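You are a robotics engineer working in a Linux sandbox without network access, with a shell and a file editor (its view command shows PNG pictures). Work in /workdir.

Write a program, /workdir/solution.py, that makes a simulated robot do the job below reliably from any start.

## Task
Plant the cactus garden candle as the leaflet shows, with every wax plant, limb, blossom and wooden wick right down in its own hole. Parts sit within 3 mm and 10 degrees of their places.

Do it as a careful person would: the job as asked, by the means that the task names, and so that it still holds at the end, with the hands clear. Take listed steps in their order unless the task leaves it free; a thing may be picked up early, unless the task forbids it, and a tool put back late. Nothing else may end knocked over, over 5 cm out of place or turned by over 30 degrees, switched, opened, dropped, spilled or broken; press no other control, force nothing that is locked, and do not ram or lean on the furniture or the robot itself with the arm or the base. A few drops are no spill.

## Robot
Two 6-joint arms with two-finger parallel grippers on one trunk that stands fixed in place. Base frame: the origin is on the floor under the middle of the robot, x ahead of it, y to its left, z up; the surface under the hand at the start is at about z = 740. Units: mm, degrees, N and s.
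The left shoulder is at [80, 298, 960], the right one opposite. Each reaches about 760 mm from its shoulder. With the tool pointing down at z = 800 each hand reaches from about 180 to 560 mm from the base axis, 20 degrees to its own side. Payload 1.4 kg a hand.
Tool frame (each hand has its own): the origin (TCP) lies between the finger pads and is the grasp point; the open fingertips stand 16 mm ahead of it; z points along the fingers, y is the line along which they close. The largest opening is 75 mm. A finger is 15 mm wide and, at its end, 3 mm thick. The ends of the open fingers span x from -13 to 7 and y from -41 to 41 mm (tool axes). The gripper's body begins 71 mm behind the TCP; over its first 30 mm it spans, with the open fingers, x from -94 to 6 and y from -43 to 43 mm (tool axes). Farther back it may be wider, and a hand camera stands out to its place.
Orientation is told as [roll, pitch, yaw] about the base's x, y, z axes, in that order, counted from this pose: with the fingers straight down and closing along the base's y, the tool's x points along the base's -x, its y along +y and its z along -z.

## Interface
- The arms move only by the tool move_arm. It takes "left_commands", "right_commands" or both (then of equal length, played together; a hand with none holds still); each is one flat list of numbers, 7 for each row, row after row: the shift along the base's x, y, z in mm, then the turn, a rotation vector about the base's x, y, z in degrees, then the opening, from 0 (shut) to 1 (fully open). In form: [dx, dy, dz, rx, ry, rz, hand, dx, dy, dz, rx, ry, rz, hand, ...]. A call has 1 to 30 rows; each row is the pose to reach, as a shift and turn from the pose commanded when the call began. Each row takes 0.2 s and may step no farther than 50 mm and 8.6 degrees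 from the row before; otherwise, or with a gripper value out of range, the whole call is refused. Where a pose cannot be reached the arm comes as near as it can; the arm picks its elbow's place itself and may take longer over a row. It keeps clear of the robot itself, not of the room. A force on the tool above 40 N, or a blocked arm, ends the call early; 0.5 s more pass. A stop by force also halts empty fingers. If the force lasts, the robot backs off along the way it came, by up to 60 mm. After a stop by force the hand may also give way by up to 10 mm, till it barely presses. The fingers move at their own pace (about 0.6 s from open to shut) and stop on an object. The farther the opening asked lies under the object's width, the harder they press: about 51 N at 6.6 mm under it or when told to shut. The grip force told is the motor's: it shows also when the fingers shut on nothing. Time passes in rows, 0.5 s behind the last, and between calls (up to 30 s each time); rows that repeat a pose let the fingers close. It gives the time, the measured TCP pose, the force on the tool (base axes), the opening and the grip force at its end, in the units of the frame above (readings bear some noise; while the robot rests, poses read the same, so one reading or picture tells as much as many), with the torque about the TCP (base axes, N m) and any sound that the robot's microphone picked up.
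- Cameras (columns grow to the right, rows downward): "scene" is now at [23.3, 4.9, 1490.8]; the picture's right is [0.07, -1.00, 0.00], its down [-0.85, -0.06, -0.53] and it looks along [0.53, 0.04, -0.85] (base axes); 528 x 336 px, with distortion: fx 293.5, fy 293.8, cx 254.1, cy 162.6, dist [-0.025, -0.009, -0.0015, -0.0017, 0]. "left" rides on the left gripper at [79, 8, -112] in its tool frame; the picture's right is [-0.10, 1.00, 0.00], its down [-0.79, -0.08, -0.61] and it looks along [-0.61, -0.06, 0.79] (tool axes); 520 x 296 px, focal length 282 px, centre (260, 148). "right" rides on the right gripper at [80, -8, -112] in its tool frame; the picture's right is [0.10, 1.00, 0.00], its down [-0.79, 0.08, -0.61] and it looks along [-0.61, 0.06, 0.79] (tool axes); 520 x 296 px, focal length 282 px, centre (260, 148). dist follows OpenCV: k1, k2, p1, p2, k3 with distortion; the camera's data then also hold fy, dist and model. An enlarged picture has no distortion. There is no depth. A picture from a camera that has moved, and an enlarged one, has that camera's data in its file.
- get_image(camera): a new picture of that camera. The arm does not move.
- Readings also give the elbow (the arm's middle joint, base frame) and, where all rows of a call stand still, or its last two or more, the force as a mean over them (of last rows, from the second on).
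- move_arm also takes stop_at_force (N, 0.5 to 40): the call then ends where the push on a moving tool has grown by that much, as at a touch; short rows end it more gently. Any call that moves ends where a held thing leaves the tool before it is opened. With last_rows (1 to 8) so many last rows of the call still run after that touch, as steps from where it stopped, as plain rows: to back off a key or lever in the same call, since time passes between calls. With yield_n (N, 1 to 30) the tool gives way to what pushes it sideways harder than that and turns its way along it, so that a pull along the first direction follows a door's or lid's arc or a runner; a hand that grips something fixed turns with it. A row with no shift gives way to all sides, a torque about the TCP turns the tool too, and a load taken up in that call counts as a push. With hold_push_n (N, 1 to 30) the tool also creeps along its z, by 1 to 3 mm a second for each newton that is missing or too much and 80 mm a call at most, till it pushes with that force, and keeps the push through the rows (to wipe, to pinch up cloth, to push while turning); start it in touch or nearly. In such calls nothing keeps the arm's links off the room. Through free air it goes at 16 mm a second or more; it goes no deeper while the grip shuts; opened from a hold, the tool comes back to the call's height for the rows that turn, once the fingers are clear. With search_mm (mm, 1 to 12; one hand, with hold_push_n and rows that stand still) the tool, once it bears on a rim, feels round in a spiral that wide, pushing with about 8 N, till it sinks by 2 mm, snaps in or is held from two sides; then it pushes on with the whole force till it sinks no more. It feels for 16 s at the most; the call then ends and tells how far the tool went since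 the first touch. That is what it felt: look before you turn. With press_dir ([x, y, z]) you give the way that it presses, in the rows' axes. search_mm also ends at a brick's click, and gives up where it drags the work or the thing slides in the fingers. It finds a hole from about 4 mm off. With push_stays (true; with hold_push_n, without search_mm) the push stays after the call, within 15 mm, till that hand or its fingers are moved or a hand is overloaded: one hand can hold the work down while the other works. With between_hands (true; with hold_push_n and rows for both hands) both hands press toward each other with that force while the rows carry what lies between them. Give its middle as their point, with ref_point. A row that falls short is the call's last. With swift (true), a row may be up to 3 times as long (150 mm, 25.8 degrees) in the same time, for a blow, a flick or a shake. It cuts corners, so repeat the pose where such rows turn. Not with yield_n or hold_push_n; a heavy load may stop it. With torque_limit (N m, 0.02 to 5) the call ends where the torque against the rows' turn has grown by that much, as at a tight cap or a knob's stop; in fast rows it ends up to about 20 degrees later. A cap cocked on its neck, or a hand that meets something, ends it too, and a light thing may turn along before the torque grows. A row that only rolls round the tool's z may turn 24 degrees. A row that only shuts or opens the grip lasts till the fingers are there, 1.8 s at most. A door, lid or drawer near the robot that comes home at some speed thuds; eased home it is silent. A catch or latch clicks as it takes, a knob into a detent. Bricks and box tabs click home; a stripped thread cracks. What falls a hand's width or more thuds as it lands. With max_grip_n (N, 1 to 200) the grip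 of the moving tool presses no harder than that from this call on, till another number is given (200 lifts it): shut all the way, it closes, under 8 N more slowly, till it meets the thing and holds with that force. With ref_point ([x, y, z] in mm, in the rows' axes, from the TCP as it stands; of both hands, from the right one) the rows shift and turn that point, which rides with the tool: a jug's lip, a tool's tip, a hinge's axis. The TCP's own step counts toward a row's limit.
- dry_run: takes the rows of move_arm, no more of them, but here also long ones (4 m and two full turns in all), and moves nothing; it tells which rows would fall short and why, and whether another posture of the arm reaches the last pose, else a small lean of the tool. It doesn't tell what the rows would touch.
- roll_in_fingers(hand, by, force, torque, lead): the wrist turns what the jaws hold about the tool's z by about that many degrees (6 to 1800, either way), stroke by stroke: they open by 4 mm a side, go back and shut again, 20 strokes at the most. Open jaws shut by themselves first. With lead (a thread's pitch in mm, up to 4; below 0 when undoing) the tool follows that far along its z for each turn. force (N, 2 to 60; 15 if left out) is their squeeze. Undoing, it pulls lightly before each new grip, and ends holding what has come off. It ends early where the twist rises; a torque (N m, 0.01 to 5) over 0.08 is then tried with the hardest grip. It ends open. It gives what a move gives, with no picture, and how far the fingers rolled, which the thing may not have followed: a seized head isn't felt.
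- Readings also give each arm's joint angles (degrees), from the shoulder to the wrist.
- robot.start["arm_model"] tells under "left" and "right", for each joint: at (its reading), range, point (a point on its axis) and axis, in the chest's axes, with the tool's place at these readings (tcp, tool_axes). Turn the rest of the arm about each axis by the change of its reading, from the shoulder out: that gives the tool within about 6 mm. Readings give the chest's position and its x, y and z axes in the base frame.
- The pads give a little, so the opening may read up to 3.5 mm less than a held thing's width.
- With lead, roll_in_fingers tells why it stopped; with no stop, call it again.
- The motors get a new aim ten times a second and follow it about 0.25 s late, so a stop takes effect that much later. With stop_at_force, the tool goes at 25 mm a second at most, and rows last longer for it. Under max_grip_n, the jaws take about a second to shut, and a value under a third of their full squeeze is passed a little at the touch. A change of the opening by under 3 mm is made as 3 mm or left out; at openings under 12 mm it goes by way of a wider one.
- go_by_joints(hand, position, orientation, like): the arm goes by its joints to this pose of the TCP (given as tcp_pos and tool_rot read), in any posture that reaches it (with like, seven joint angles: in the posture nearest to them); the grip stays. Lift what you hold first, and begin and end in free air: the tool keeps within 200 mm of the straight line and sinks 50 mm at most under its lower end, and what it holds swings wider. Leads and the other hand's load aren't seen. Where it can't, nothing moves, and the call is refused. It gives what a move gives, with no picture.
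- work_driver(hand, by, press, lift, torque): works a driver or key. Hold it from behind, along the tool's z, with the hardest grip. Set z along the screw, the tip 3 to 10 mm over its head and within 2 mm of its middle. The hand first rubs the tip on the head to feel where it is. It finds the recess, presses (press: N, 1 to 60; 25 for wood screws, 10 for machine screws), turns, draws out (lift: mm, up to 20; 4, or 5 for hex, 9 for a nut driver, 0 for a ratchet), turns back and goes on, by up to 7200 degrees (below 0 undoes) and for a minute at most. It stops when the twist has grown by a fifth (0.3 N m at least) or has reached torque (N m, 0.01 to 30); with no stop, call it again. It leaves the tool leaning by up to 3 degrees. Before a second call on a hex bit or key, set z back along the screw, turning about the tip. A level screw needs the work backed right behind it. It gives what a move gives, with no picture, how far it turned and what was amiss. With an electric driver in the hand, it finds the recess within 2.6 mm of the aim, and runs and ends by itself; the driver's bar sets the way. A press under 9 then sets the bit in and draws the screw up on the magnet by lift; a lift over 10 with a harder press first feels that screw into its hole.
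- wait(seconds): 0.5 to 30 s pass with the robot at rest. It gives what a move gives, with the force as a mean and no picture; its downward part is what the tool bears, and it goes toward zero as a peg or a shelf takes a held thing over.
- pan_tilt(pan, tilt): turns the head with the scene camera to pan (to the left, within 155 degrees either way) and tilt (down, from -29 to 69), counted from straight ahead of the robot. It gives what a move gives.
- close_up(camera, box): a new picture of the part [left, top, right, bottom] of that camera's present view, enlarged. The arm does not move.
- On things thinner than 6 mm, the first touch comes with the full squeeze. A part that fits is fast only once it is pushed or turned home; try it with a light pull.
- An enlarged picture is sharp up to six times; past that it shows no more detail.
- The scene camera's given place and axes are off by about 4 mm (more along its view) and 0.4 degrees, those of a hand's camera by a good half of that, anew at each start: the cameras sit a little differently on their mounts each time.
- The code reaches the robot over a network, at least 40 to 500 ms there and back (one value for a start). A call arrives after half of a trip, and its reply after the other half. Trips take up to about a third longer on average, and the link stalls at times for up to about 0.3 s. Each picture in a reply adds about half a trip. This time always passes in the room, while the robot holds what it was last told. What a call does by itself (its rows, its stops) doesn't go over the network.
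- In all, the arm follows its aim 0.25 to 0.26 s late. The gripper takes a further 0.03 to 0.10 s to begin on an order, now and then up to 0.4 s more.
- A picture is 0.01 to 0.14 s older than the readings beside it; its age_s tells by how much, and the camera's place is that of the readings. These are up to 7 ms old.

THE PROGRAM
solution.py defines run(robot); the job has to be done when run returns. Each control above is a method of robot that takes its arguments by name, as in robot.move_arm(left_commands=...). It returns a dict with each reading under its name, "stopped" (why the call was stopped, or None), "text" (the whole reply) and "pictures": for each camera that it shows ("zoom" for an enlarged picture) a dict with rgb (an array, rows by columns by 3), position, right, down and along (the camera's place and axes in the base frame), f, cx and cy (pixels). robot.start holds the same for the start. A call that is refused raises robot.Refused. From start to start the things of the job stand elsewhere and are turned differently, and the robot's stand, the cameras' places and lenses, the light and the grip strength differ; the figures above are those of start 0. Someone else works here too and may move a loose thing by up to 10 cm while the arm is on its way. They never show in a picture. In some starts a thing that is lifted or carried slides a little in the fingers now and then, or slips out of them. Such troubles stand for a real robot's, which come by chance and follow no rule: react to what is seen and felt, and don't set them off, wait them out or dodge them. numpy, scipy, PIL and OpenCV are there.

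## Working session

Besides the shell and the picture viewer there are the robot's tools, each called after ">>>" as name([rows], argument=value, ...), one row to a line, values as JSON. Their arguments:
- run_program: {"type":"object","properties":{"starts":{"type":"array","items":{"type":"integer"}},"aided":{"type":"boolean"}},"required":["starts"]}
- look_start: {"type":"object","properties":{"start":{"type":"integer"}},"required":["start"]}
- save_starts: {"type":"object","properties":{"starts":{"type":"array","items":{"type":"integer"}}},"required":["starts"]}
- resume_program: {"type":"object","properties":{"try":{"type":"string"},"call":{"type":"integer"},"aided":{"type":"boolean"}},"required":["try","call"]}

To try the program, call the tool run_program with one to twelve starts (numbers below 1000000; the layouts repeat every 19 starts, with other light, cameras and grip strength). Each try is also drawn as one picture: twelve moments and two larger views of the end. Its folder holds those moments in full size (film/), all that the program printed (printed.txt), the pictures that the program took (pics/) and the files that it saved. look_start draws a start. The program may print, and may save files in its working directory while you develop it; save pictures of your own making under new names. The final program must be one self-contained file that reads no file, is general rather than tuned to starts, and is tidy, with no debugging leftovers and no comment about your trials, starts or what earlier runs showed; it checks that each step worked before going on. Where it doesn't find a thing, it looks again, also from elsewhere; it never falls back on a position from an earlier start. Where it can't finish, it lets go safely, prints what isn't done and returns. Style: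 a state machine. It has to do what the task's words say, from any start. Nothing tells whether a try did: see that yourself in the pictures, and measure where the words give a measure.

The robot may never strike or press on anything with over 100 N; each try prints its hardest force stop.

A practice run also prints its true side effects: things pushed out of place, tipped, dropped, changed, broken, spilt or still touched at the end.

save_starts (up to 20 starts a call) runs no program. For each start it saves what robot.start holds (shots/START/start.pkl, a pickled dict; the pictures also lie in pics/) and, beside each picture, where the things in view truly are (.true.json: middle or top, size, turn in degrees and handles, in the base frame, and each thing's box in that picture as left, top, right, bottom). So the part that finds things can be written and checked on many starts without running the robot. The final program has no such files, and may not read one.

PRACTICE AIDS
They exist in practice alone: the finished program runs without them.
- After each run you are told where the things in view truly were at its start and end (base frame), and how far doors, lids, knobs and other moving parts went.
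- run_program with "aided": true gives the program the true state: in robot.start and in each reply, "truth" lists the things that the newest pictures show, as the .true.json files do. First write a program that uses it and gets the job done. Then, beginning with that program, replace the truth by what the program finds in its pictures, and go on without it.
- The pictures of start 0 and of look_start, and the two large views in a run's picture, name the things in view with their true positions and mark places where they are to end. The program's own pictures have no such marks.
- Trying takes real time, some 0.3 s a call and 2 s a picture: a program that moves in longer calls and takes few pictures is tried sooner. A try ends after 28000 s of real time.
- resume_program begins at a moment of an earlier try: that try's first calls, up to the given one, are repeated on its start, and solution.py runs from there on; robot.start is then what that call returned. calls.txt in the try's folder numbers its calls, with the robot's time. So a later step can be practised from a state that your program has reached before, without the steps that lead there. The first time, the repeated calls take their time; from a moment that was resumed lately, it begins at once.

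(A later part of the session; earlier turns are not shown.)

>>> run_program(starts=[0,1,3,6,8,10,13,14,15,16], aided=true)

```text
start 0: the program ran to its end; ended at 1655 s after 1385 calls; force stops 0; side effects: none; picture: runs/036_start0/film.png
truly, at the start (base frame, mm): large barrel cactus middle [566.0, 277.0, 772.0], turned -113.0 degrees; tall cactus trunk middle [442.0, 317.0, 762.0], turned -179.0 degrees; large cactus pad middle [603.0, -120.0, 785.0], turned 0.0 degrees; cactus arm middle [373.0, -10.0, 769.0], turned -68.0 degrees; cactus arm middle [571.0, -229.0, 769.0], turned 14.0 degrees; small cactus pad middle [508.0, 275.0, 774.0], turned -90.0 degrees; small cactus pad middle [508.0, 350.0, 774.0], turned -90.0 degrees; pink blossom middle [471.0, 361.0, 760.0], turned 155.0 degrees; yellow blossom middle [483.0, -136.0, 760.0], turned 163.0 degrees; orange blossom middle [542.0, -162.0, 760.0], turned 151.0 degrees; purple rosette middle [360.0, -275.0, 763.0], turned 54.0 degrees; green rosette middle [419.0, 242.0, 762.0], turned 21.0 degrees; red rosette middle [336.0, 189.0, 754.0], turned 136.0 degrees; blue rosette middle [388.0, 403.0, 762.0], turned -4.0 degrees; white rosette middle [356.0, 80.0, 762.0], turned 33.0 degrees; wooden wick middle [413.0, -195.0, 769.0], turned -90.0 degrees
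truly, at the end (base frame, mm): large barrel cactus middle [526.0, 275.0, 771.0], turned -108.0 degrees; tall cactus trunk middle [575.0, 84.0, 822.0], turned -87.0 degrees; small barrel cactus middle [619.0, 489.0, 758.0], turned 135.0 degrees; large cactus pad middle [582.0, -12.0, 806.0], turned -87.0 degrees; cactus arm middle [350.0, -43.0, 758.0], turned -22.0 degrees; cactus arm middle [566.0, -231.0, 769.0], turned 17.0 degrees; small cactus pad middle [586.0, 12.0, 846.0], turned 94.0 degrees; small cactus pad middle [595.0, -24.0, 796.0], turned -128.0 degrees; pink blossom middle [441.0, 354.0, 760.0], turned 158.0 degrees; yellow blossom middle [474.0, -142.0, 760.0], turned 166.0 degrees; orange blossom middle [535.0, -166.0, 760.0], turned 153.0 degrees; purple rosette middle [358.0, -286.0, 763.0], turned 56.0 degrees; green rosette middle [394.0, 233.0, 762.0], turned 24.0 degrees; red rosette middle [317.0, 183.0, 754.0], turned 134.0 degrees; blue rosette middle [347.0, 391.0, 760.0], turned -3.0 degrees; white rosette middle [338.0, 68.0, 762.0], turned 35.0 degrees
lime small pad line_up the left arm did not get through: stopped in row 3 (left hand): the held thing left the to @ 457
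lime small pad line_up the left arm did not get through: stopped in row 3 (left hand): the held thing left the to @ 499
lime small pad line_up the left arm did not get through: stopped in row 5 (left hand): the held thing left the to @ 602
lime small pad pick it is not seen before the fingers @ 741
lime small pad pick it is not seen before the fingers @ 770
lime small pad hand_over the fingers have not closed on it @ 831
lime small pad line_up the lime large pad is not seen @ 874
lime small pad insert it has not gone into its hole @ 930
lime small pad insert it has not gone into its hole @ 996
lime small pad line_up the lime large pad is not seen @ 1035
lime small pad release it is not seen to sit in its hole @ 1093
lime large pad pick it is not seen before the fingers @ 1149
lime small pad pick the fingers have not closed on it @ 1258
lime small pad pick the fingers have not closed on it @ 1294
lime small pad pick it is not seen before the fingers @ 1385
planted 2 missing ['lime small pad', 'lime small pad'] real 1740 cpu 257 mem 560

start 1: the program ran to its end; ended at 748 s after 646 calls; force stops 0; side effects: none; picture: runs/036_start1/film.png
truly, at the start (base frame, mm): large barrel cactus middle [619.0, 114.0, 772.0], turned 89.0 degrees; tall cactus trunk middle [621.0, 225.0, 764.0], turned 0.0 degrees; small barrel cactus middle [590.0, 402.0, 759.0], turned 138.0 degrees; cactus arm middle [397.0, -313.0, 769.0], turned -81.0 degrees; cactus arm middle [603.0, -378.0, 769.0], turned -171.0 degrees; small cactus pad middle [558.0, 125.0, 774.0], turned -90.0 degrees; small cactus pad middle [558.0, 200.0, 774.0], turned -90.0 degrees; pink blossom middle [508.0, 231.0, 760.0], turned -109.0 degrees; orange blossom middle [519.0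, -350.0, 760.0], turned 123.0 degrees; purple rosette middle [476.0, -218.0, 763.0], turned -139.0 degrees; green rosette middle [469.0, -71.0, 762.0], turned -157.0 degrees; red rosette middle [470.0, 315.0, 763.0], turned -23.0 degrees; blue rosette middle [458.0, 88.0, 762.0], turned -88.0 degrees; white rosette middle [493.0, 33.0, 762.0], turned -71.0 degrees; wooden wick middle [463.0, -345.0, 769.0], turned -90.0 degrees; wooden wick middle [463.0, -420.0, 769.0], turned -90.0 degrees
truly, at the end (base frame, mm): large barrel cactus middle [619.0, 114.0, 772.0], turned 89.0 degrees; tall cactus trunk middle [643.0, -65.0, 822.0], turned -93.0 degrees; small barrel cactus middle [590.0, 402.0, 759.0], turned 138.0 degrees; large cactus pad middle [643.0, -164.0, 805.0], turned -91.0 degrees; cactus arm middle [397.0, -313.0, 769.0], turned -81.0 degrees; cactus arm middle [603.0, -378.0, 769.0], turned -171.0 degrees; small cactus pad middle [643.0, -144.0, 848.0], turned 89.0 degrees; small cactus pad middle [643.0, -182.0, 847.0], turned -91.0 degrees; pink blossom middle [508.0, 231.0, 760.0], turned -109.0 degrees; yellow blossom middle [558.0, -270.0, 765.0], turned -90.0 degrees; orange blossom middle [519.0, -350.0, 760.0], turned 123.0 degrees; purple rosette middle [476.0, -218.0, 763.0], turned -139.0 degrees; green rosette middle [469.0, -71.0, 762.0], turned -157.0 degrees; red rosette middle [470.0, 315.0, 763.0], turned -23.0 degrees; blue rosette middle [458.0, 88.0, 762.0], turned -88.0 degrees; white rosette middle [493.0, 33.0, 762.0], turned -71.0 degrees
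planted 4 missing [] real 873 cpu 111 mem 548

start 3: the program ran to its end; ended at 1204 s after 835 calls; force stops 0; side effects: none; picture: runs/036_start3/film.png
truly, at the start (base frame, mm): large barrel cactus middle [760.0, 214.0, 763.0], turned 134.0 degrees; tall cactus trunk middle [560.0, 291.0, 763.0], turned 51.0 degrees; small barrel cactus middle [798.0, 313.0, 756.0], turned -163.0 degrees; large cactus pad middle [653.0, -220.0, 785.0], turned 0.0 degrees; cactus arm middle [500.0, -359.0, 769.0], turned -113.0 degrees; cactus arm middle [490.0, -150.0, 769.0], turned 168.0 degrees; small cactus pad middle [558.0, 175.0, 774.0], turned -90.0 degrees; small cactus pad middle [558.0, 250.0, 774.0], turned -90.0 degrees; pink blossom middle [525.0, 249.0, 760.0], turned -128.0 degrees; yellow blossom middle [601.0, -209.0, 760.0], turned -59.0 degrees; purple rosette middle [415.0, -199.0, 763.0], turned 35.0 degrees; green rosette middle [702.0, 388.0, 753.0], turned 60.0 degrees; red rosette middle [394.0, 170.0, 763.0], turned -71.0 degrees; blue rosette middle [555.0, 376.0, 762.0], turned 178.0 degrees; white rosette middle [396.0, 38.0, 762.0], turned 111.0 degrees; wooden wick middle [463.0, -295.0, 769.0], turned -90.0 degrees
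truly, at the end (base frame, mm): large barrel cactus middle [760.0, 214.0, 763.0], turned 134.0 degrees; tall cactus trunk middle [643.0, -15.0, 822.0], turned -90.0 degrees; small barrel cactus middle [798.0, 313.0, 756.0], turned -163.0 degrees; large cactus pad middle [643.0, -114.0, 805.0], turned -88.0 degrees; cactus arm middle [500.0, -359.0, 769.0], turned -113.0 degrees; cactus arm middle [490.0, -150.0, 769.0], turned 168.0 degrees; small cactus pad middle [644.0, -132.0, 847.0], turned -86.0 degrees; small cactus pad middle [642.0, -96.0, 847.0], turned 92.0 degrees; pink blossom middle [525.0, 249.0, 760.0], turned -128.0 degrees; yellow blossom middle [601.0, -209.0, 760.0], turned -59.0 degrees; orange blossom middle [612.0, -277.0, 760.0], turned 66.0 degrees; purple rosette middle [415.0, -199.0, 763.0], turned 35.0 degrees; green rosette middle [702.0, 388.0, 753.0], turned 60.0 degrees; red rosette middle [394.0, 170.0, 763.0], turned -71.0 degrees; blue rosette middle [555.0, 376.0, 762.0], turned 178.0 degrees; white rosette middle [396.0, 38.0, 762.0], turned 111.0 degrees
lime large pad line_up the right arm does not reach there @ 392
lime small pad insert it has not gone into its hole @ 535
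lime small pad line_up the left arm does not reach there @ 647
lime small pad line_up the left arm does not reach there @ 656
lime small pad line_up the left arm does not reach there @ 665
planted 4 missing [] real 1264 cpu 152 mem 546

start 6: the program ran to its end; ended at 1086 s after 755 calls; force stops 0; side effects: none; picture: runs/036_start6/film.png
truly, at the start (base frame, mm): large barrel cactus middle [653.0, 280.0, 777.0], turned -90.0 degrees; tall cactus trunk middle [436.0, 389.0, 765.0], turned -61.0 degrees; small barrel cactus middle [588.0, 411.0, 767.0], turned 107.0 degrees; large cactus pad middle [653.0, -120.0, 785.0], turned 0.0 degrees; cactus arm middle [484.0, -163.0, 769.0], turned -142.0 degrees; cactus arm middle [436.0, -100.0, 769.0], turned -159.0 degrees; small cactus pad middle [558.0, 275.0, 774.0], turned -90.0 degrees; small cactus pad middle [558.0, 350.0, 774.0], turned -90.0 degrees; pink blossom middle [509.0, 457.0, 760.0], turned 21.0 degrees; yellow blossom middle [495.0, -34.0, 760.0], turned -38.0 degrees; orange blossom middle [504.0, -212.0, 760.0], turned -66.0 degrees; purple rosette middle [703.0, -298.0, 763.0], turned 67.0 degrees; green rosette middle [394.0, 199.0, 762.0], turned 27.0 degrees; red rosette middle [486.0, 220.0, 763.0], turned -141.0 degrees; blue rosette middle [484.0, 457.0, 760.0], turned -173.0 degrees; white rosette middle [398.0, -259.0, 762.0], turned -142.0 degrees
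truly, at the end (base frame, mm): large barrel cactus middle [653.0, 280.0, 777.0], turned -90.0 degrees; tall cactus trunk middle [643.0, 85.0, 822.0], turned -90.0 degrees; small barrel cactus middle [588.0, 411.0, 767.0], turned 107.0 degrees; large cactus pad middle [643.0, -14.0, 805.0], turned -88.0 degrees; cactus arm middle [484.0, -163.0, 769.0], turned -142.0 degrees; cactus arm middle [436.0, -100.0, 769.0], turned -159.0 degrees; small cactus pad middle [644.0, -32.0, 847.0], turned -86.0 degrees; small cactus pad middle [642.0, 4.0, 847.0], turned 92.0 degrees; pink blossom middle [509.0, 457.0, 760.0], turned 21.0 degrees; yellow blossom middle [495.0, -34.0, 760.0], turned -38.0 degrees; orange blossom middle [504.0, -212.0, 760.0], turned -66.0 degrees; purple rosette middle [703.0, -298.0, 763.0], turned 67.0 degrees; green rosette middle [394.0, 199.0, 762.0], turned 27.0 degrees; red rosette middle [486.0, 220.0, 763.0], turned -141.0 degrees; blue rosette middle [485.0, 457.0, 760.0], turned -173.0 degrees; white rosette middle [398.0, -259.0, 762.0], turned -142.0 degrees
lime large pad line_up the right arm does not reach there @ 379
lime small pad insert it has not gone into its hole @ 476
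planted 4 missing [] real 1217 cpu 126 mem 503

start 8: the program ran to its end; ended at 1041 s after 711 calls; force stops 0; side effects: none; picture: runs/036_start8/film.png
truly, at the start (base frame, mm): large barrel cactus middle [693.0, 172.0, 763.0], turned 164.0 degrees; tall cactus trunk middle [363.0, 71.0, 762.0], turned 35.0 degrees; small barrel cactus middle [564.0, 207.0, 767.0], turned 12.0 degrees; large cactus pad middle [603.0, -220.0, 785.0], turned 0.0 degrees; cactus arm middle [593.0, -256.0, 769.0], turned 38.0 degrees; cactus arm middle [437.0, -416.0, 769.0], turned 116.0 degrees; small cactus pad middle [508.0, 175.0, 774.0], turned -90.0 degrees; small cactus pad middle [508.0, 250.0, 774.0], turned -90.0 degrees; pink blossom middle [473.0, 345.0, 760.0], turned 103.0 degrees; yellow blossom middle [450.0, -234.0, 760.0], turned -122.0 degrees; orange blossom middle [452.0, -286.0, 760.0], turned 171.0 degrees; purple rosette middle [649.0, -369.0, 763.0], turned -153.0 degrees; green rosette middle [634.0, 233.0, 760.0], turned -106.0 degrees; red rosette middle [443.0, 203.0, 763.0], turned 77.0 degrees; blue rosette middle [357.0, 236.0, 762.0], turned 30.0 degrees; white rosette middle [485.0, -413.0, 762.0], turned 11.0 degrees
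truly, at the end (base frame, mm): large barrel cactus middle [693.0, 172.0, 763.0], turned 164.0 degrees; tall cactus trunk middle [593.0, -15.0, 822.0], turned -90.0 degrees; small barrel cactus middle [564.0, 207.0, 767.0], turned 12.0 degrees; large cactus pad middle [593.0, -114.0, 805.0], turned -88.0 degrees; cactus arm middle [593.0, -256.0, 769.0], turned 38.0 degrees; cactus arm middle [437.0, -416.0, 769.0], turned 116.0 degrees; small cactus pad middle [592.0, -96.0, 847.0], turned 92.0 degrees; small cactus pad middle [594.0, -133.0, 848.0], turned -86.0 degrees; yellow blossom middle [450.0, -234.0, 760.0], turned -122.0 degrees; orange blossom middle [452.0, -286.0, 760.0], turned 171.0 degrees; purple rosette middle [649.0, -369.0, 763.0], turned -153.0 degrees; green rosette middle [634.0, 233.0, 760.0], turned -106.0 degrees; red rosette middle [443.0, 203.0, 763.0], turned 77.0 degrees; blue rosette middle [357.0, 236.0, 762.0], turned 30.0 degrees; white rosette middle [485.0, -413.0, 762.0], turned 11.0 degrees; wooden wick middle [413.0, -295.0, 769.0], turned -90.0 degrees
lime small pad insert it has not gone into its hole @ 520
lime small pad insert it has not gone into its hole @ 539
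planted 4 missing [] real 1140 cpu 108 mem 547

start 10: the program ran to its end; ended at 2436 s after 1373 calls; force stops 0; side effects: none; picture: runs/036_start10/film.png
truly, at the start (base frame, mm): large barrel cactus middle [653.0, 180.0, 777.0], turned -90.0 degrees; tall cactus trunk middle [698.0, 252.0, 762.0], turned -52.0 degrees; small barrel cactus middle [662.0, 387.0, 758.0], turned 106.0 degrees; large cactus pad middle [653.0, -220.0, 785.0], turned 0.0 degrees; cactus arm middle [560.0, -409.0, 757.0], turned 180.0 degrees; cactus arm middle [513.0, -118.0, 769.0], turned 5.0 degrees; small cactus pad middle [558.0, 175.0, 774.0], turned -90.0 degrees; small cactus pad middle [558.0, 250.0, 774.0], turned -90.0 degrees; pink blossom middle [512.0, 323.0, 760.0], turned 10.0 degrees; yellow blossom middle [518.0, -256.0, 760.0], turned 58.0 degrees; orange blossom middle [558.0, -295.0, 765.0], turned -90.0 degrees; purple rosette middle [384.0, -182.0, 754.0], turned -155.0 degrees; green rosette middle [429.0, 216.0, 762.0], turned -56.0 degrees; red rosette middle [439.0, -33.0, 763.0], turned -4.0 degrees; blue rosette middle [589.0, 331.0, 762.0], turned -81.0 degrees; white rosette middle [400.0, -273.0, 762.0], turned 19.0 degrees
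truly, at the end (base frame, mm): large barrel cactus middle [632.0, 182.0, 777.0], turned -88.0 degrees; tall cactus trunk middle [491.0, -23.0, 762.0], turned -177.0 degrees; small barrel cactus middle [657.0, 386.0, 758.0], turned 102.0 degrees; large cactus pad middle [632.0, -112.0, 805.0], turned -87.0 degrees; cactus arm middle [558.0, -410.0, 758.0], turned -179.0 degrees; cactus arm middle [502.0, -120.0, 769.0], turned 7.0 degrees; small cactus pad middle [633.0, -130.0, 847.0], turned -86.0 degrees; small cactus pad middle [631.0, -94.0, 847.0], turned 93.0 degrees; pink blossom middle [486.0, 321.0, 760.0], turned 12.0 degrees; yellow blossom middle [512.0, -258.0, 760.0], turned 60.0 degrees; orange blossom middle [553.0, -295.0, 765.0], turned -88.0 degrees; purple rosette middle [381.0, -184.0, 754.0], turned -156.0 degrees; green rosette middle [407.0, 211.0, 762.0], turned -54.0 degrees; red rosette middle [425.0, -37.0, 763.0], turned -2.0 degrees; blue rosette middle [563.0, 331.0, 762.0], turned -79.0 degrees; white rosette middle [394.0, -278.0, 762.0], turned 21.0 degrees
lime small pad pick the right arm did not get through: stopped in row 1 (right hand): the held thing left the  @ 658
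green trunk insert it has not gone into its hole @ 838
green trunk insert it has not gone into its hole @ 871
green trunk insert it has not gone into its hole @ 903
green trunk insert it has not gone into its hole @ 935
green trunk release it is not seen to sit in its hole @ 979
green trunk insert it has not gone into its hole @ 1075
green trunk insert it has not gone into its hole @ 1104
green trunk insert it has not gone into its hole @ 1140
green trunk insert it has not gone into its hole @ 1264
green trunk insert it has not gone into its hole @ 1293
green trunk insert it has not gone into its hole @ 1323
planted 3 missing ['green trunk'] real 2632 cpu 184 mem 535

start 13: the program ran to its end; ended at 826 s after 651 calls; force stops 0; side effects: none; picture: runs/036_start13/film.png
truly, at the start (base frame, mm): large barrel cactus middle [544.0, 169.0, 772.0], turned -83.0 degrees; tall cactus trunk middle [646.0, 256.0, 762.0], turned 142.0 degrees; small barrel cactus middle [652.0, 370.0, 767.0], turned 66.0 degrees; large cactus pad middle [603.0, -220.0, 785.0], turned 0.0 degrees; cactus arm middle [414.0, -259.0, 757.0], turned -1.0 degrees; cactus arm middle [606.0, -251.0, 769.0], turned -80.0 degrees; small cactus pad middle [508.0, 175.0, 774.0], turned -90.0 degrees; small cactus pad middle [508.0, 250.0, 774.0], turned -90.0 degrees; yellow blossom middle [440.0, -153.0, 760.0], turned -171.0 degrees; orange blossom middle [439.0, -314.0, 760.0], turned 93.0 degrees; purple rosette middle [486.0, -402.0, 763.0], turned 0.0 degrees; green rosette middle [378.0, -58.0, 762.0], turned 11.0 degrees; red rosette middle [459.0, 116.0, 763.0], turned 112.0 degrees; blue rosette middle [372.0, 83.0, 762.0], turned -32.0 degrees; white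 rosette middle [363.0, -289.0, 762.0], turned -22.0 degrees; wooden wick middle [413.0, -370.0, 769.0], turned -90.0 degrees
truly, at the end (base frame, mm): large barrel cactus middle [544.0, 168.0, 772.0], turned -82.0 degrees; tall cactus trunk middle [593.0, -15.0, 822.0], turned -91.0 degrees; small barrel cactus middle [652.0, 370.0, 767.0], turned 66.0 degrees; large cactus pad middle [593.0, -114.0, 805.0], turned -90.0 degrees; cactus arm middle [414.0, -259.0, 757.0], turned -1.0 degrees; cactus arm middle [606.0, -251.0, 769.0], turned -80.0 degrees; small cactus pad middle [593.0, -132.0, 847.0], turned -90.0 degrees; small cactus pad middle [593.0, -96.0, 847.0], turned 90.0 degrees; pink blossom middle [461.0, 281.0, 760.0], turned 62.0 degrees; yellow blossom middle [440.0, -153.0, 760.0], turned -171.0 degrees; orange blossom middle [439.0, -314.0, 760.0], turned 93.0 degrees; purple rosette middle [486.0, -402.0, 763.0], turned 0.0 degrees; green rosette middle [378.0, -58.0, 762.0], turned 11.0 degrees; red rosette middle [459.0, 116.0, 763.0], turned 112.0 degrees; blue rosette middle [372.0, 83.0, 762.0], turned -32.0 degrees; white rosette middle [363.0, -289.0, 762.0], turned -22.0 degrees
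lime small pad insert the left arm does not reach there @ 494
lime small pad insert it has not gone into its hole @ 518
lime small pad insert it has not gone into its hole @ 536
planted 4 missing [] real 968 cpu 109 mem 535

start 14: the program ran to its end; ended at 1316 s after 940 calls; force stops 0; side effects: none; picture: runs/036_start14/film.png
truly, at the start (base frame, mm): large barrel cactus middle [683.0, 195.0, 771.0], turned -112.0 degrees; tall cactus trunk middle [442.0, 220.0, 764.0], turned 78.0 degrees; small barrel cactus middle [620.0, 330.0, 767.0], turned -165.0 degrees; large cactus pad middle [653.0, -220.0, 785.0], turned 0.0 degrees; cactus arm middle [598.0, -381.0, 769.0], turned 75.0 degrees; small cactus pad middle [558.0, 175.0, 774.0], turned -90.0 degrees; small cactus pad middle [558.0, 250.0, 774.0], turned -90.0 degrees; pink blossom middle [565.0, 384.0, 751.0], turned -154.0 degrees; yellow blossom middle [532.0, -209.0, 760.0], turned 66.0 degrees; orange blossom middle [542.0, -260.0, 760.0], turned -66.0 degrees; purple rosette middle [418.0, -140.0, 763.0], turned -150.0 degrees; green rosette middle [488.0, 26.0, 762.0], turned -40.0 degrees; red rosette middle [554.0, 283.0, 763.0], turned -114.0 degrees; blue rosette middle [498.0, 371.0, 762.0], turned 17.0 degrees; white rosette middle [474.0, -76.0, 762.0], turned -87.0 degrees; wooden wick middle [463.0, -295.0, 769.0], turned -90.0 degrees
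truly, at the end (base frame, mm): large barrel cactus middle [683.0, 195.0, 771.0], turned -112.0 degrees; tall cactus trunk middle [643.0, -15.0, 822.0], turned -92.0 degrees; small barrel cactus middle [620.0, 330.0, 767.0], turned -165.0 degrees; large cactus pad middle [643.0, -114.0, 805.0], turned -91.0 degrees; cactus arm middle [598.0, -381.0, 769.0], turned 75.0 degrees; cactus arm middle [604.0, -294.0, 758.0], turned 88.0 degrees; small cactus pad middle [643.0, -96.0, 847.0], turned 89.0 degrees; small cactus pad middle [642.0, -132.0, 847.0], turned -93.0 degrees; pink blossom middle [565.0, 384.0, 751.0], turned -154.0 degrees; yellow blossom middle [532.0, -209.0, 760.0], turned 66.0 degrees; orange blossom middle [542.0, -260.0, 760.0], turned -66.0 degrees; purple rosette middle [418.0, -140.0, 763.0], turned -150.0 degrees; green rosette middle [488.0, 26.0, 762.0], turned -40.0 degrees; red rosette middle [554.0, 282.0, 763.0], turned -113.0 degrees; blue rosette middle [498.0, 371.0, 762.0], turned 17.0 degrees; white rosette middle [474.0, -76.0, 762.0], turned -87.0 degrees
lime small pad insert it has not gone into its hole @ 434
lime small pad insert it has not gone into its hole @ 459
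lime small pad insert it has not gone into its hole @ 482
lime small pad insert it has not gone into its hole @ 508
lime small pad insert it has not gone into its hole @ 531
lime small pad insert it has not gone into its hole @ 556
lime small pad insert it has not gone into its hole @ 586
lime small pad insert it has not gone into its hole @ 713
lime small pad hand_over the left arm did not get through: stopped in row 1 (left hand): the held thing left the to @ 820
planted 4 missing [] real 1529 cpu 134 mem 525

start 15: the program ran to its end; ended at 936 s after 676 calls; force stops 0; side effects: none; picture: runs/036_start15/film.png
truly, at the start (base frame, mm): large barrel cactus middle [753.0, 126.0, 763.0], turned 128.0 degrees; tall cactus trunk middle [392.0, 256.0, 765.0], turned -84.0 degrees; small barrel cactus middle [603.0, 230.0, 772.0], turned -90.0 degrees; large cactus pad middle [603.0, -320.0, 785.0], turned 0.0 degrees; cactus arm middle [476.0, -365.0, 769.0], turned 63.0 degrees; cactus arm middle [616.0, -516.0, 769.0], turned 29.0 degrees; small cactus pad middle [508.0, 75.0, 774.0], turned -90.0 degrees; small cactus pad middle [508.0, 150.0, 774.0], turned -90.0 degrees; pink blossom middle [556.0, 176.0, 760.0], turned -21.0 degrees; yellow blossom middle [456.0, -277.0, 760.0], turned 135.0 degrees; orange blossom middle [548.0, -387.0, 760.0], turned 111.0 degrees; purple rosette middle [673.0, -494.0, 754.0], turned 148.0 degrees; green rosette middle [555.0, 286.0, 753.0], turned -16.0 degrees; red rosette middle [466.0, 173.0, 763.0], turned -161.0 degrees; blue rosette middle [337.0, 46.0, 753.0], turned 15.0 degrees; white rosette middle [378.0, -381.0, 762.0], turned 174.0 degrees
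truly, at the end (base frame, mm): large barrel cactus middle [753.0, 126.0, 763.0], turned 128.0 degrees; tall cactus trunk middle [593.0, -115.0, 822.0], turned -91.0 degrees; small barrel cactus middle [603.0, 230.0, 772.0], turned -90.0 degrees; large cactus pad middle [593.0, -214.0, 805.0], turned -87.0 degrees; cactus arm middle [476.0, -365.0, 769.0], turned 63.0 degrees; cactus arm middle [616.0, -516.0, 769.0], turned 29.0 degrees; small cactus pad middle [592.0, -195.0, 848.0], turned 93.0 degrees; small cactus pad middle [594.0, -232.0, 847.0], turned -86.0 degrees; pink blossom middle [556.0, 176.0, 760.0], turned -21.0 degrees; yellow blossom middle [456.0, -277.0, 760.0], turned 135.0 degrees; orange blossom middle [548.0, -387.0, 760.0], turned 111.0 degrees; purple rosette middle [673.0, -494.0, 754.0], turned 148.0 degrees; green rosette middle [555.0, 286.0, 753.0], turned -16.0 degrees; red rosette middle [466.0, 173.0, 763.0], turned -161.0 degrees; blue rosette middle [337.0, 46.0, 753.0], turned 15.0 degrees; white rosette middle [378.0, -381.0, 762.0], turned 174.0 degrees
green trunk hand_over the left arm did not get through: stopped in row 9 (left hand): the held thing left the to @ 270
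planted 4 missing [] real 1031 cpu 135 mem 544

start 16: the program ran to its end; ended at 2458 s after 1681 calls; force stops 0; side effects: garden red on the floor; garden trunk is still touched; picture: runs/036_start16/film.png
truly, at the start (base frame, mm): large barrel cactus middle [645.0, 271.0, 772.0], turned 89.0 degrees; tall cactus trunk middle [434.0, 121.0, 762.0], turned -4.0 degrees; small barrel cactus middle [660.0, 378.0, 767.0], turned 145.0 degrees; large cactus pad middle [603.0, -170.0, 785.0], turned 0.0 degrees; cactus arm middle [549.0, -288.0, 769.0], turned -101.0 degrees; cactus arm middle [574.0, -354.0, 769.0], turned 106.0 degrees; small cactus pad middle [508.0, 225.0, 774.0], turned -90.0 degrees; small cactus pad middle [508.0, 300.0, 774.0], turned -90.0 degrees; pink blossom middle [468.0, 404.0, 760.0], turned -33.0 degrees; yellow blossom middle [447.0, -221.0, 760.0], turned 107.0 degrees; orange blossom middle [475.0, -267.0, 760.0], turned -22.0 degrees; purple rosette middle [335.0, -349.0, 754.0], turned -70.0 degrees; green rosette middle [411.0, 63.0, 762.0], turned 14.0 degrees; red rosette middle [335.0, 373.0, 754.0], turned -139.0 degrees; blue rosette middle [441.0, 288.0, 760.0], turned 137.0 degrees; white rosette middle [472.0, -319.0, 762.0], turned -178.0 degrees
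truly, at the end (base frame, mm): large barrel cactus middle [704.0, 281.0, 765.0], turned 70.0 degrees; tall cactus trunk middle [589.0, 35.0, 834.0], turned -90.0 degrees; small barrel cactus middle [679.0, 379.0, 758.0], turned 26.0 degrees; large cactus pad middle [578.0, -66.0, 805.0], turned -89.0 degrees; small cactus pad middle [578.0, -84.0, 847.0], turned -90.0 degrees; small cactus pad middle [490.0, 324.0, 754.0], turned 86.0 degrees; pink blossom middle [441.0, 399.0, 758.0], turned -43.0 degrees; orange blossom middle [470.0, -274.0, 760.0], turned -19.0 degrees; purple rosette middle [335.0, -349.0, 754.0], turned -71.0 degrees; green rosette middle [382.0, 48.0, 760.0], turned 13.0 degrees; blue rosette middle [397.0, 272.0, 760.0], turned 174.0 degrees; white rosette middle [469.0, -326.0, 762.0], turned -175.0 degrees; concrete trough middle [544.0, 27.0, 767.0], turned -87.0 degrees; beige work board middle [484.0, 24.0, 751.0], turned -87.0 degrees; cactus garden leaflet middle [817.0, -20.0, 873.0], turned -97.0 degrees
lime small pad insert it has not gone into its hole @ 457
lime small pad insert it has not gone into its hole @ 565
lime small pad insert it has not gone into its hole @ 589
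lime small pad insert it has not gone into its hole @ 619
lime small pad insert it has not gone into its hole @ 650
lime small pad insert it has not gone into its hole @ 680
lime small pad insert it has not gone into its hole @ 709
lime small pad insert it has not gone into its hole @ 739
lime small pad pick the fingers have not closed on it @ 804
lime small pad hand_over it is not seen before the fingers @ 1096
lime small pad insert it has not gone into its hole @ 1229
lime small pad release it is not seen to sit in its hole @ 1304
green trunk insert it has not gone into its hole @ 1610
green trunk insert it has not gone into its hole @ 1646
green trunk insert it has not gone into its hole @ 1681
planted 2 missing ['green trunk', 'lime small pad'] real 2456 cpu 192 mem 530
```

```bash
cd /workdir; for s in 0 10 16; do echo == $s; grep -n "TRUE\|^pick\|^hand_over\|TROUBLE\|!!" runs/036_start$s/trace.txt | cut -c1-150 | head -44; done
```

```text
== 0
22:pick @246 t246 cpu62 green trunk left cost 7.1 lean 0 w 53 at [-121.  198.  762.] tilt 90
32:hand_over @261 t272 cpu64 cost 6.9 w 25
54:pick @325 t343 cpu68 lime large pad right cost 2.6 lean 52 w 48 at [  40. -200.  763.] tilt 1
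77:pick @375 t410 cpu73 lime small pad left cost 6.9 lean 0 w 10 at [-55. 200. 763.] tilt 0
79:     TRUE pre belief [-55.2 194.6 774.7] yaw -90 tilt 0 true [-55. 195. 774.] yaw -90.0 tilt 0
81:     TRUE post belief [-55.  194.7 774.6] yaw -87 tilt 2 true [-55. 195. 774.] yaw -90.0 tilt 0
85:     TRUE pre belief [-54.  194.3 804.8] yaw -87 tilt 2 true [-54. 195. 806.] yaw -91.0 tilt 0
87:     TRUE post belief [-54.2 195.  806. ] yaw -85 tilt 4 true [-54. 195. 806.] yaw -91.0 tilt 0
91:     TRUE pre belief [-54.7 204.9 789.5] yaw 90 tilt 0 true [-54. 204. 790.] yaw 85.0 tilt 4
93:     TRUE post belief [-54.3 203.9 791.4] yaw 91 tilt 3 true [-54. 204. 790.] yaw 85.0 tilt 4
97:     TRUE press belief [-54.6 204.8 783.9] yaw 90 tilt 0 true [-54. 205. 783.] yaw 84.0 tilt 5
99:     TRUE press belief [-55.9 205.  782.5] yaw 90 tilt 0 true [-56. 206. 781.] yaw 83.0 tilt 5
101:     TRUE press belief [-56.1 205.1 781. ] yaw 90 tilt 1 true [-56. 206. 780.] yaw 86.0 tilt 5
103:     TRUE press belief [-55.6 205.1 779.6] yaw 90 tilt 1 true [-56. 206. 779.] yaw 87.0 tilt 4
105:     TRUE press belief [-55.8 205.3 778.7] yaw 90 tilt 1 true [-56. 206. 778.] yaw 87.0 tilt 4
107:     TRUE press belief [-55.9 205.1 778.3] yaw 90 tilt 1 true [-56. 206. 778.] yaw 87.0 tilt 5
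109:     TRUE press belief [-56.2 205.9 777.2] yaw 91 tilt 1 true [-56. 206. 777.] yaw 87.0 tilt 5
111:     TRUE press belief [-56.  205.8 775.4] yaw 91 tilt 1 true [-56. 206. 776.] yaw 88.0 tilt 5
113:     TRUE press belief [-55.9 205.2 776.2] yaw 91 tilt 1 true [-56. 206. 776.] yaw 88.0 tilt 5
114:     TRUE pre belief [-56.  205.3 776.6] yaw 91 tilt 1 true [-56. 206. 776.] yaw 88.0 tilt 5
116:     TRUE post belief [-56.2 204.9 778.7] yaw 92 tilt 2 true [-56. 206. 776.] yaw 88.0 tilt 5
118:     TRUE pre belief [-55.  205.5 774.7] yaw 90 tilt 0 true [-55. 205. 774.] yaw 90.0 tilt 0
120:     TRUE post belief [-55.9 204.5 780. ] yaw 92 tilt 4 true [-55. 205. 774.] yaw 90.0 tilt 0
121:     TRUE pre belief [-55.  205.5 774.7] yaw 90 tilt 0 true [-55. 205. 774.] yaw 90.0 tilt 0
123:     TRUE post belief [-54.7 205.5 774.4] yaw 89 tilt 1 true [-55. 205. 774.] yaw 90.0 tilt 0
126:pick @441 t522 cpu79 lime small pad left cost 2.7 lean 33 w 24 at [-55. 200. 763.] tilt 0
128:     TRUE pre belief [-55.  205.5 774.7] yaw 90 tilt 0 true [-55. 205. 774.] yaw 90.0 tilt 0
130:     TRUE post belief [-55.2 205.6 774.9] yaw 92 tilt 3 true [-55. 205. 774.] yaw 90.0 tilt 0
135:     TRUE pre belief [-58.6 204.1 776.5] yaw 93 tilt 5 true [-57. 203. 776.] yaw 90.0 tilt 9
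137:     TRUE post belief [-57.9 204.5 777.1] yaw 95 tilt 4 true [-57. 203. 776.] yaw 90.0 tilt 9
140:   !! stopped in row 3 (left hand): the held thing left the tool; the commanded pose is now the measured one []
142:   TROUBLE the left arm did not get through: stopped in row 3 (left hand): the held thing left the tool; the commanded pose is now the measured on
147:pick @481 t562 cpu84 lime small pad left cost 3.1 lean 32 w 24 at [-55. 200. 763.] tilt 1
149:     TRUE pre belief [-55.  205.5 774.7] yaw 90 tilt 1 true [-55. 205. 774.] yaw 90.0 tilt 0
151:     TRUE post belief [-54.9 205.5 774.5] yaw 94 tilt 3 true [-55. 205. 774.] yaw 90.0 tilt 0
155:     TRUE pre belief [-58.9 204.2 776.7] yaw 94 tilt 5 true [-57. 203. 776.] yaw 90.0 tilt 9
157:     TRUE post belief [-58.6 204.5 777.8] yaw 96 tilt 3 true [-57. 203. 776.] yaw 90.0 tilt 9
160:   !! stopped in row 3 (left hand): the held thing left the tool; the commanded pose is now the measured one []
162:   TROUBLE the left arm did not get through: stopped in row 3 (left hand): the held thing left the tool; the commanded pose is now the measured on
169:pick @535 t615 cpu90 lime small pad left cost 4.2 lean 45 w 24 at [-55. 200. 763.] tilt 3
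171:     TRUE pre belief [-54.7 205.9 774.5] yaw 91 tilt 3 true [-58. 206. 775.] yaw 90.0 tilt 6
173:     TRUE post belief [-55.3 206.8 774. ] yaw 88 tilt 10 true [-58. 206. 775.] yaw 90.0 tilt 6
177:     TRUE pre belief [-55.7 206.  805.2] yaw 88 tilt 11 true [-58. 206. 807.] yaw 91.0 tilt 5
179:     TRUE post belief [-55.  206.9 806.5] yaw 90 tilt 8 true [-58. 206. 807.] yaw 91.0 tilt 5
== 10
22:pick @231 t343 cpu70 green trunk left cost 10.4 lean 46 w 17 at [116. 296. 762.] tilt 90
30:hand_over @247 t378 cpu72 cost 5.2 w 25
53:pick @305 t478 cpu79 lime large pad right cost 10.7 lean 31 w 14 at [  40. -200.  763.] tilt 1
63:hand_over @321 t512 cpu82 cost 10.3 w 14
71:hand_over @342 t548 cpu84 cost 5.7 w 48
95:pick @403 t659 cpu90 lime small pad left cost 10.5 lean 0 w 10 at [-55. 275. 763.] tilt 0
97:     TRUE pre belief [-55.  269.6 774.7] yaw -90 tilt 0 true [-55. 270. 774.] yaw -90.0 tilt 0
99:     TRUE post belief [-54.6 269.9 774.5] yaw -86 tilt 2 true [-55. 270. 774.] yaw -90.0 tilt 0
103:     TRUE pre belief [-53.4 270.9 809. ] yaw -86 tilt 2 true [-54. 271. 810.] yaw -90.0 tilt 1
105:     TRUE post belief [-53.9 271.  810.6] yaw -86 tilt 3 true [-54. 271. 810.] yaw -90.0 tilt 1
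109:     TRUE pre belief [-55.6 279.5 790.2] yaw 90 tilt 0 true [-56. 279. 790.] yaw 86.0 tilt 3
111:     TRUE post belief [-56.1 279.5 789.8] yaw 88 tilt 3 true [-56. 279. 790.] yaw 86.0 tilt 3
115:     TRUE press belief [-55.5 281.3 778.3] yaw 90 tilt 0 true [-55. 281. 778.] yaw 89.0 tilt 2
117:     TRUE press belief [-55.3 282.2 774.3] yaw 90 tilt 0 true [-55. 281. 775.] yaw 88.0 tilt 2
119:     TRUE press belief [-55.2 281.6 775.3] yaw 90 tilt 0 true [-55. 281. 775.] yaw 88.0 tilt 2
120:     TRUE pre belief [-54.8 280.4 775.3] yaw 90 tilt 0 true [-55. 281. 775.] yaw 88.0 tilt 2
122:     TRUE post belief [-54.9 279.6 777.9] yaw 89 tilt 1 true [-55. 281. 775.] yaw 88.0 tilt 2
124:     TRUE pre belief [-55.  280.5 774.7] yaw 90 tilt 0 true [-55. 280. 774.] yaw 88.0 tilt 0
126:     TRUE post belief [-54.7 280.4 774.9] yaw 88 tilt 1 true [-55. 280. 774.] yaw 88.0 tilt 0
129:pick @453 t752 cpu94 lime small pad left cost 6.4 lean 61 w 24 at [-55. 275. 763.] tilt 0
131:     TRUE pre belief [-55.  280.5 774.7] yaw 90 tilt 0 true [-55. 280. 774.] yaw 88.0 tilt 0
133:     TRUE post belief [-53.5 280.8 774.6] yaw 90 tilt 0 true [-55. 280. 774.] yaw 88.0 tilt 0
137:     TRUE pre belief [-63.  279.3 778.9] yaw 91 tilt 4 true [-64. 278. 776.] yaw 91.0 tilt 9
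139:     TRUE post belief [-60.2 280.2 779.8] yaw 97 tilt 13 true [-64. 278. 776.] yaw 91.0 tilt 9
145:     TRUE pre belief [-74.4 278.  779.7] yaw 90 tilt 5 true [-77. 277. 779.] yaw 89.0 tilt 10
147:     TRUE post belief [-75.7 279.4 780.5] yaw 101 tilt 8 true [-77. 277. 779.] yaw 89.0 tilt 10
151:     TRUE pre belief [-56.8 281.7 790.5] yaw 90 tilt 0 true [-57. 281. 790.] yaw 79.0 tilt 4
153:     TRUE post belief [-54.2 282.4 790.9] yaw 77 tilt 4 true [-57. 281. 790.] yaw 79.0 tilt 4
160:     TRUE pre belief [ 29.5 -74.  860.5] yaw 90 tilt 0 true [ 24. -74. 858.] yaw 92.0 tilt 1
162:     TRUE post belief [ 30.9 -74.8 859.2] yaw 97 tilt 2 true [ 24. -74. 858.] yaw 92.0 tilt 1
166:     TRUE press belief [ 29.7 -75.8 857.1] yaw 90 tilt 1 true [ 24. -74. 856.] yaw 85.0 tilt 3
168:     TRUE press belief [ 29.4 -76.6 857.2] yaw 90 tilt 0 true [ 24. -73. 857.] yaw 85.0 tilt 3
170:     TRUE press belief [ 30.4 -76.1 857.6] yaw 90 tilt 1 true [ 25. -73. 856.] yaw 85.0 tilt 3
172:     TRUE press belief [ 25.4 -74.5 849. ] yaw 90 tilt 1 true [ 20. -71. 848.] yaw 87.0 tilt 2
174:     TRUE press belief [ 27.1 -75.  848.3] yaw 90 tilt 0 true [ 21. -73. 848.] yaw 87.0 tilt 2
176:     TRUE press belief [ 26.2 -74.8 848.9] yaw 90 tilt 0 true [ 20. -73. 848.] yaw 87.0 tilt 2
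177:     TRUE pre belief [ 25.9 -74.8 848. ] yaw 90 tilt 0 true [ 20. -73. 848.] yaw 87.0 tilt 2
179:     TRUE post belief [ 27.2 -74.7 847.4] yaw 93 tilt 2 true [ 20. -73. 848.] yaw 87.0 tilt 2
181:     TRUE pre belief [ 27.4 -75.  847. ] yaw 90 tilt 0 true [ 19. -73. 847.] yaw 89.0 tilt 0
183:     TRUE post belief [ 26.8 -74.6 848. ] yaw 93 tilt 2 true [ 19. -73. 847.] yaw 89.0 tilt 0
194:pick @643 t1059 cpu118 lime small pad right cost 4.2 lean 48 w 24 at [-56. 200. 762.] tilt 1
196:     TRUE pre belief [-56.9 194.7 773.9] yaw -92 tilt 1 true [-76. 194. 774.] yaw -88.0 tilt 0
198:     TRUE post belief [-59.3 194.9 773.5] yaw -87 tilt 6 true [-76. 194. 774.] yaw -88.0 tilt 0
201:   !! stopped in row 1 (right hand): the held thing left the tool; the commanded pose is now the measured one []
== 16
22:pick @232 t279 cpu65 green trunk left cost 6.9 lean 10 w 53 at [-126.  129.  761.] tilt 90
32:hand_over @250 t310 cpu66 cost 4.9 w 25
54:pick @307 t391 cpu74 lime large pad right cost 10.5 lean 38 w 14 at [  40. -201.  763.] tilt 2
62:hand_over @320 t414 cpu77 cost 10.6 w 14
70:hand_over @340 t445 cpu79 cost 5.3 w 48
101:pick @421 t562 cpu85 lime small pad left cost 7.0 lean 0 w 10 at [-55. 275. 763.] tilt 0
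103:     TRUE pre belief [-55.  269.6 774.8] yaw -92 tilt 0 true [-55. 270. 774.] yaw -90.0 tilt 0
105:     TRUE post belief [-55.  269.6 774.5] yaw -89 tilt 3 true [-55. 270. 774.] yaw -90.0 tilt 0
109:     TRUE pre belief [-55.2 267.8 805.5] yaw -89 tilt 3 true [-54. 269. 807.] yaw -93.0 tilt 4
111:     TRUE post belief [-54.9 267.5 809.4] yaw -86 tilt 5 true [-54. 269. 807.] yaw -93.0 tilt 4
115:     TRUE pre belief [-55.5 280.9 790.1] yaw 90 tilt 0 true [-56. 279. 788.] yaw 84.0 tilt 3
117:     TRUE post belief [-56.1 280.1 787.5] yaw 88 tilt 3 true [-56. 279. 788.] yaw 84.0 tilt 3
123:     TRUE press belief [-55.8 280.4 783. ] yaw 90 tilt 0 true [-56. 279. 783.] yaw 85.0 tilt 2
125:     TRUE press belief [-55.4 279.7 782.8] yaw 90 tilt 0 true [-56. 279. 783.] yaw 85.0 tilt 2
127:     TRUE press belief [-55.1 280.4 783.1] yaw 90 tilt 0 true [-55. 279. 783.] yaw 85.0 tilt 2
129:     TRUE press belief [-55.4 280.  782.7] yaw 90 tilt 0 true [-56. 279. 783.] yaw 85.0 tilt 3
131:     TRUE press belief [-55.3 280.3 782.8] yaw 90 tilt 0 true [-56. 279. 783.] yaw 85.0 tilt 3
132:   TROUBLE it has not gone into its hole
135:     TRUE pre belief [-55.1 279.6 789.6] yaw 90 tilt 0 true [-56. 279. 790.] yaw 85.0 tilt 3
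137:     TRUE post belief [-55.  279.8 789.7] yaw 90 tilt 3 true [-56. 279. 790.] yaw 85.0 tilt 3
141:     TRUE pre belief [-54.2 280.6 791.7] yaw 90 tilt 0 true [-55. 279. 792.] yaw 85.0 tilt 3
143:     TRUE post belief [-55.3 279.9 792. ] yaw 90 tilt 2 true [-55. 279. 792.] yaw 85.0 tilt 3
149:     TRUE press belief [-55.4 280.5 783.1] yaw 90 tilt 0 true [-55. 279. 783.] yaw 85.0 tilt 2
151:     TRUE press belief [-54.5 280.6 781.9] yaw 90 tilt 0 true [-54. 280. 782.] yaw 85.0 tilt 2
153:     TRUE press belief [-55.  281.4 777.3] yaw 90 tilt 0 true [-54. 280. 777.] yaw 86.0 tilt 1
155:     TRUE press belief [-54.3 281.2 776.6] yaw 90 tilt 0 true [-54. 280. 777.] yaw 86.0 tilt 1
157:     TRUE press belief [-54.3 281.2 776.5] yaw 90 tilt 0 true [-54. 280. 777.] yaw 86.0 tilt 1
159:     TRUE press belief [-54.5 281.7 774.6] yaw 91 tilt 0 true [-54. 280. 775.] yaw 86.0 tilt 1
161:     TRUE press belief [-54.9 282.  774.9] yaw 91 tilt 0 true [-54. 280. 775.] yaw 87.0 tilt 1
162:     TRUE pre belief [-53.8 280.7 774.3] yaw 91 tilt 0 true [-54. 280. 775.] yaw 87.0 tilt 1
164:     TRUE post belief [-54.8 280.4 774.2] yaw 89 tilt 4 true [-54. 280. 775.] yaw 87.0 tilt 1
166:     TRUE pre belief [-55.  280.5 774.7] yaw 90 tilt 0 true [-55. 280. 774.] yaw 87.0 tilt 0
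168:     TRUE post belief [-54.8 280.3 774.1] yaw 90 tilt 1 true [-55. 280. 774.] yaw 87.0 tilt 0
171:pick @500 t713 cpu90 lime small pad left cost 3.6 lean 47 w 24 at [-55. 275. 763.] tilt 0
173:     TRUE pre belief [-55.  280.5 774.7] yaw 90 tilt 0 true [-55. 280. 774.] yaw 87.0 tilt 0
175:     TRUE post belief [-53.8 280.  774.7] yaw 92 tilt 3 true [-55. 280. 774.] yaw 87.0 tilt 0
180:     TRUE pre belief [-67.3 278.7 777.6] yaw 93 tilt 2 true [-68. 278. 776.] yaw 91.0 tilt 9
182:     TRUE post belief [-65.3 279.  776.8] yaw 97 tilt 8 true [-68. 278. 776.] yaw 91.0 tilt 9
187:     TRUE pre belief [-68.8 277.6 779. ] yaw 90 tilt 3 true [-68. 276. 779.] yaw 91.0 tilt 12
189:     TRUE post belief [-66.6 275.8 785.6] yaw 94 tilt 5 true [-68. 276. 779.] yaw 91.0 tilt 12
193:     TRUE pre belief [-56.7 280.2 790.4] yaw 90 tilt 0 true [-58. 280. 787.] yaw 87.0 tilt 8
195:     TRUE post belief [-53.6 278.7 789.5] yaw 87 tilt 7 true [-58. 280. 787.] yaw 87.0 tilt 8
199:     TRUE press belief [-53.5 280.8 785.8] yaw 90 tilt 0 true [-57. 281. 784.] yaw 90.0 tilt 1
201:     TRUE press belief [-54.1 279.7 786. ] yaw 90 tilt 0 true [-58. 281. 784.] yaw 90.0 tilt 1
```

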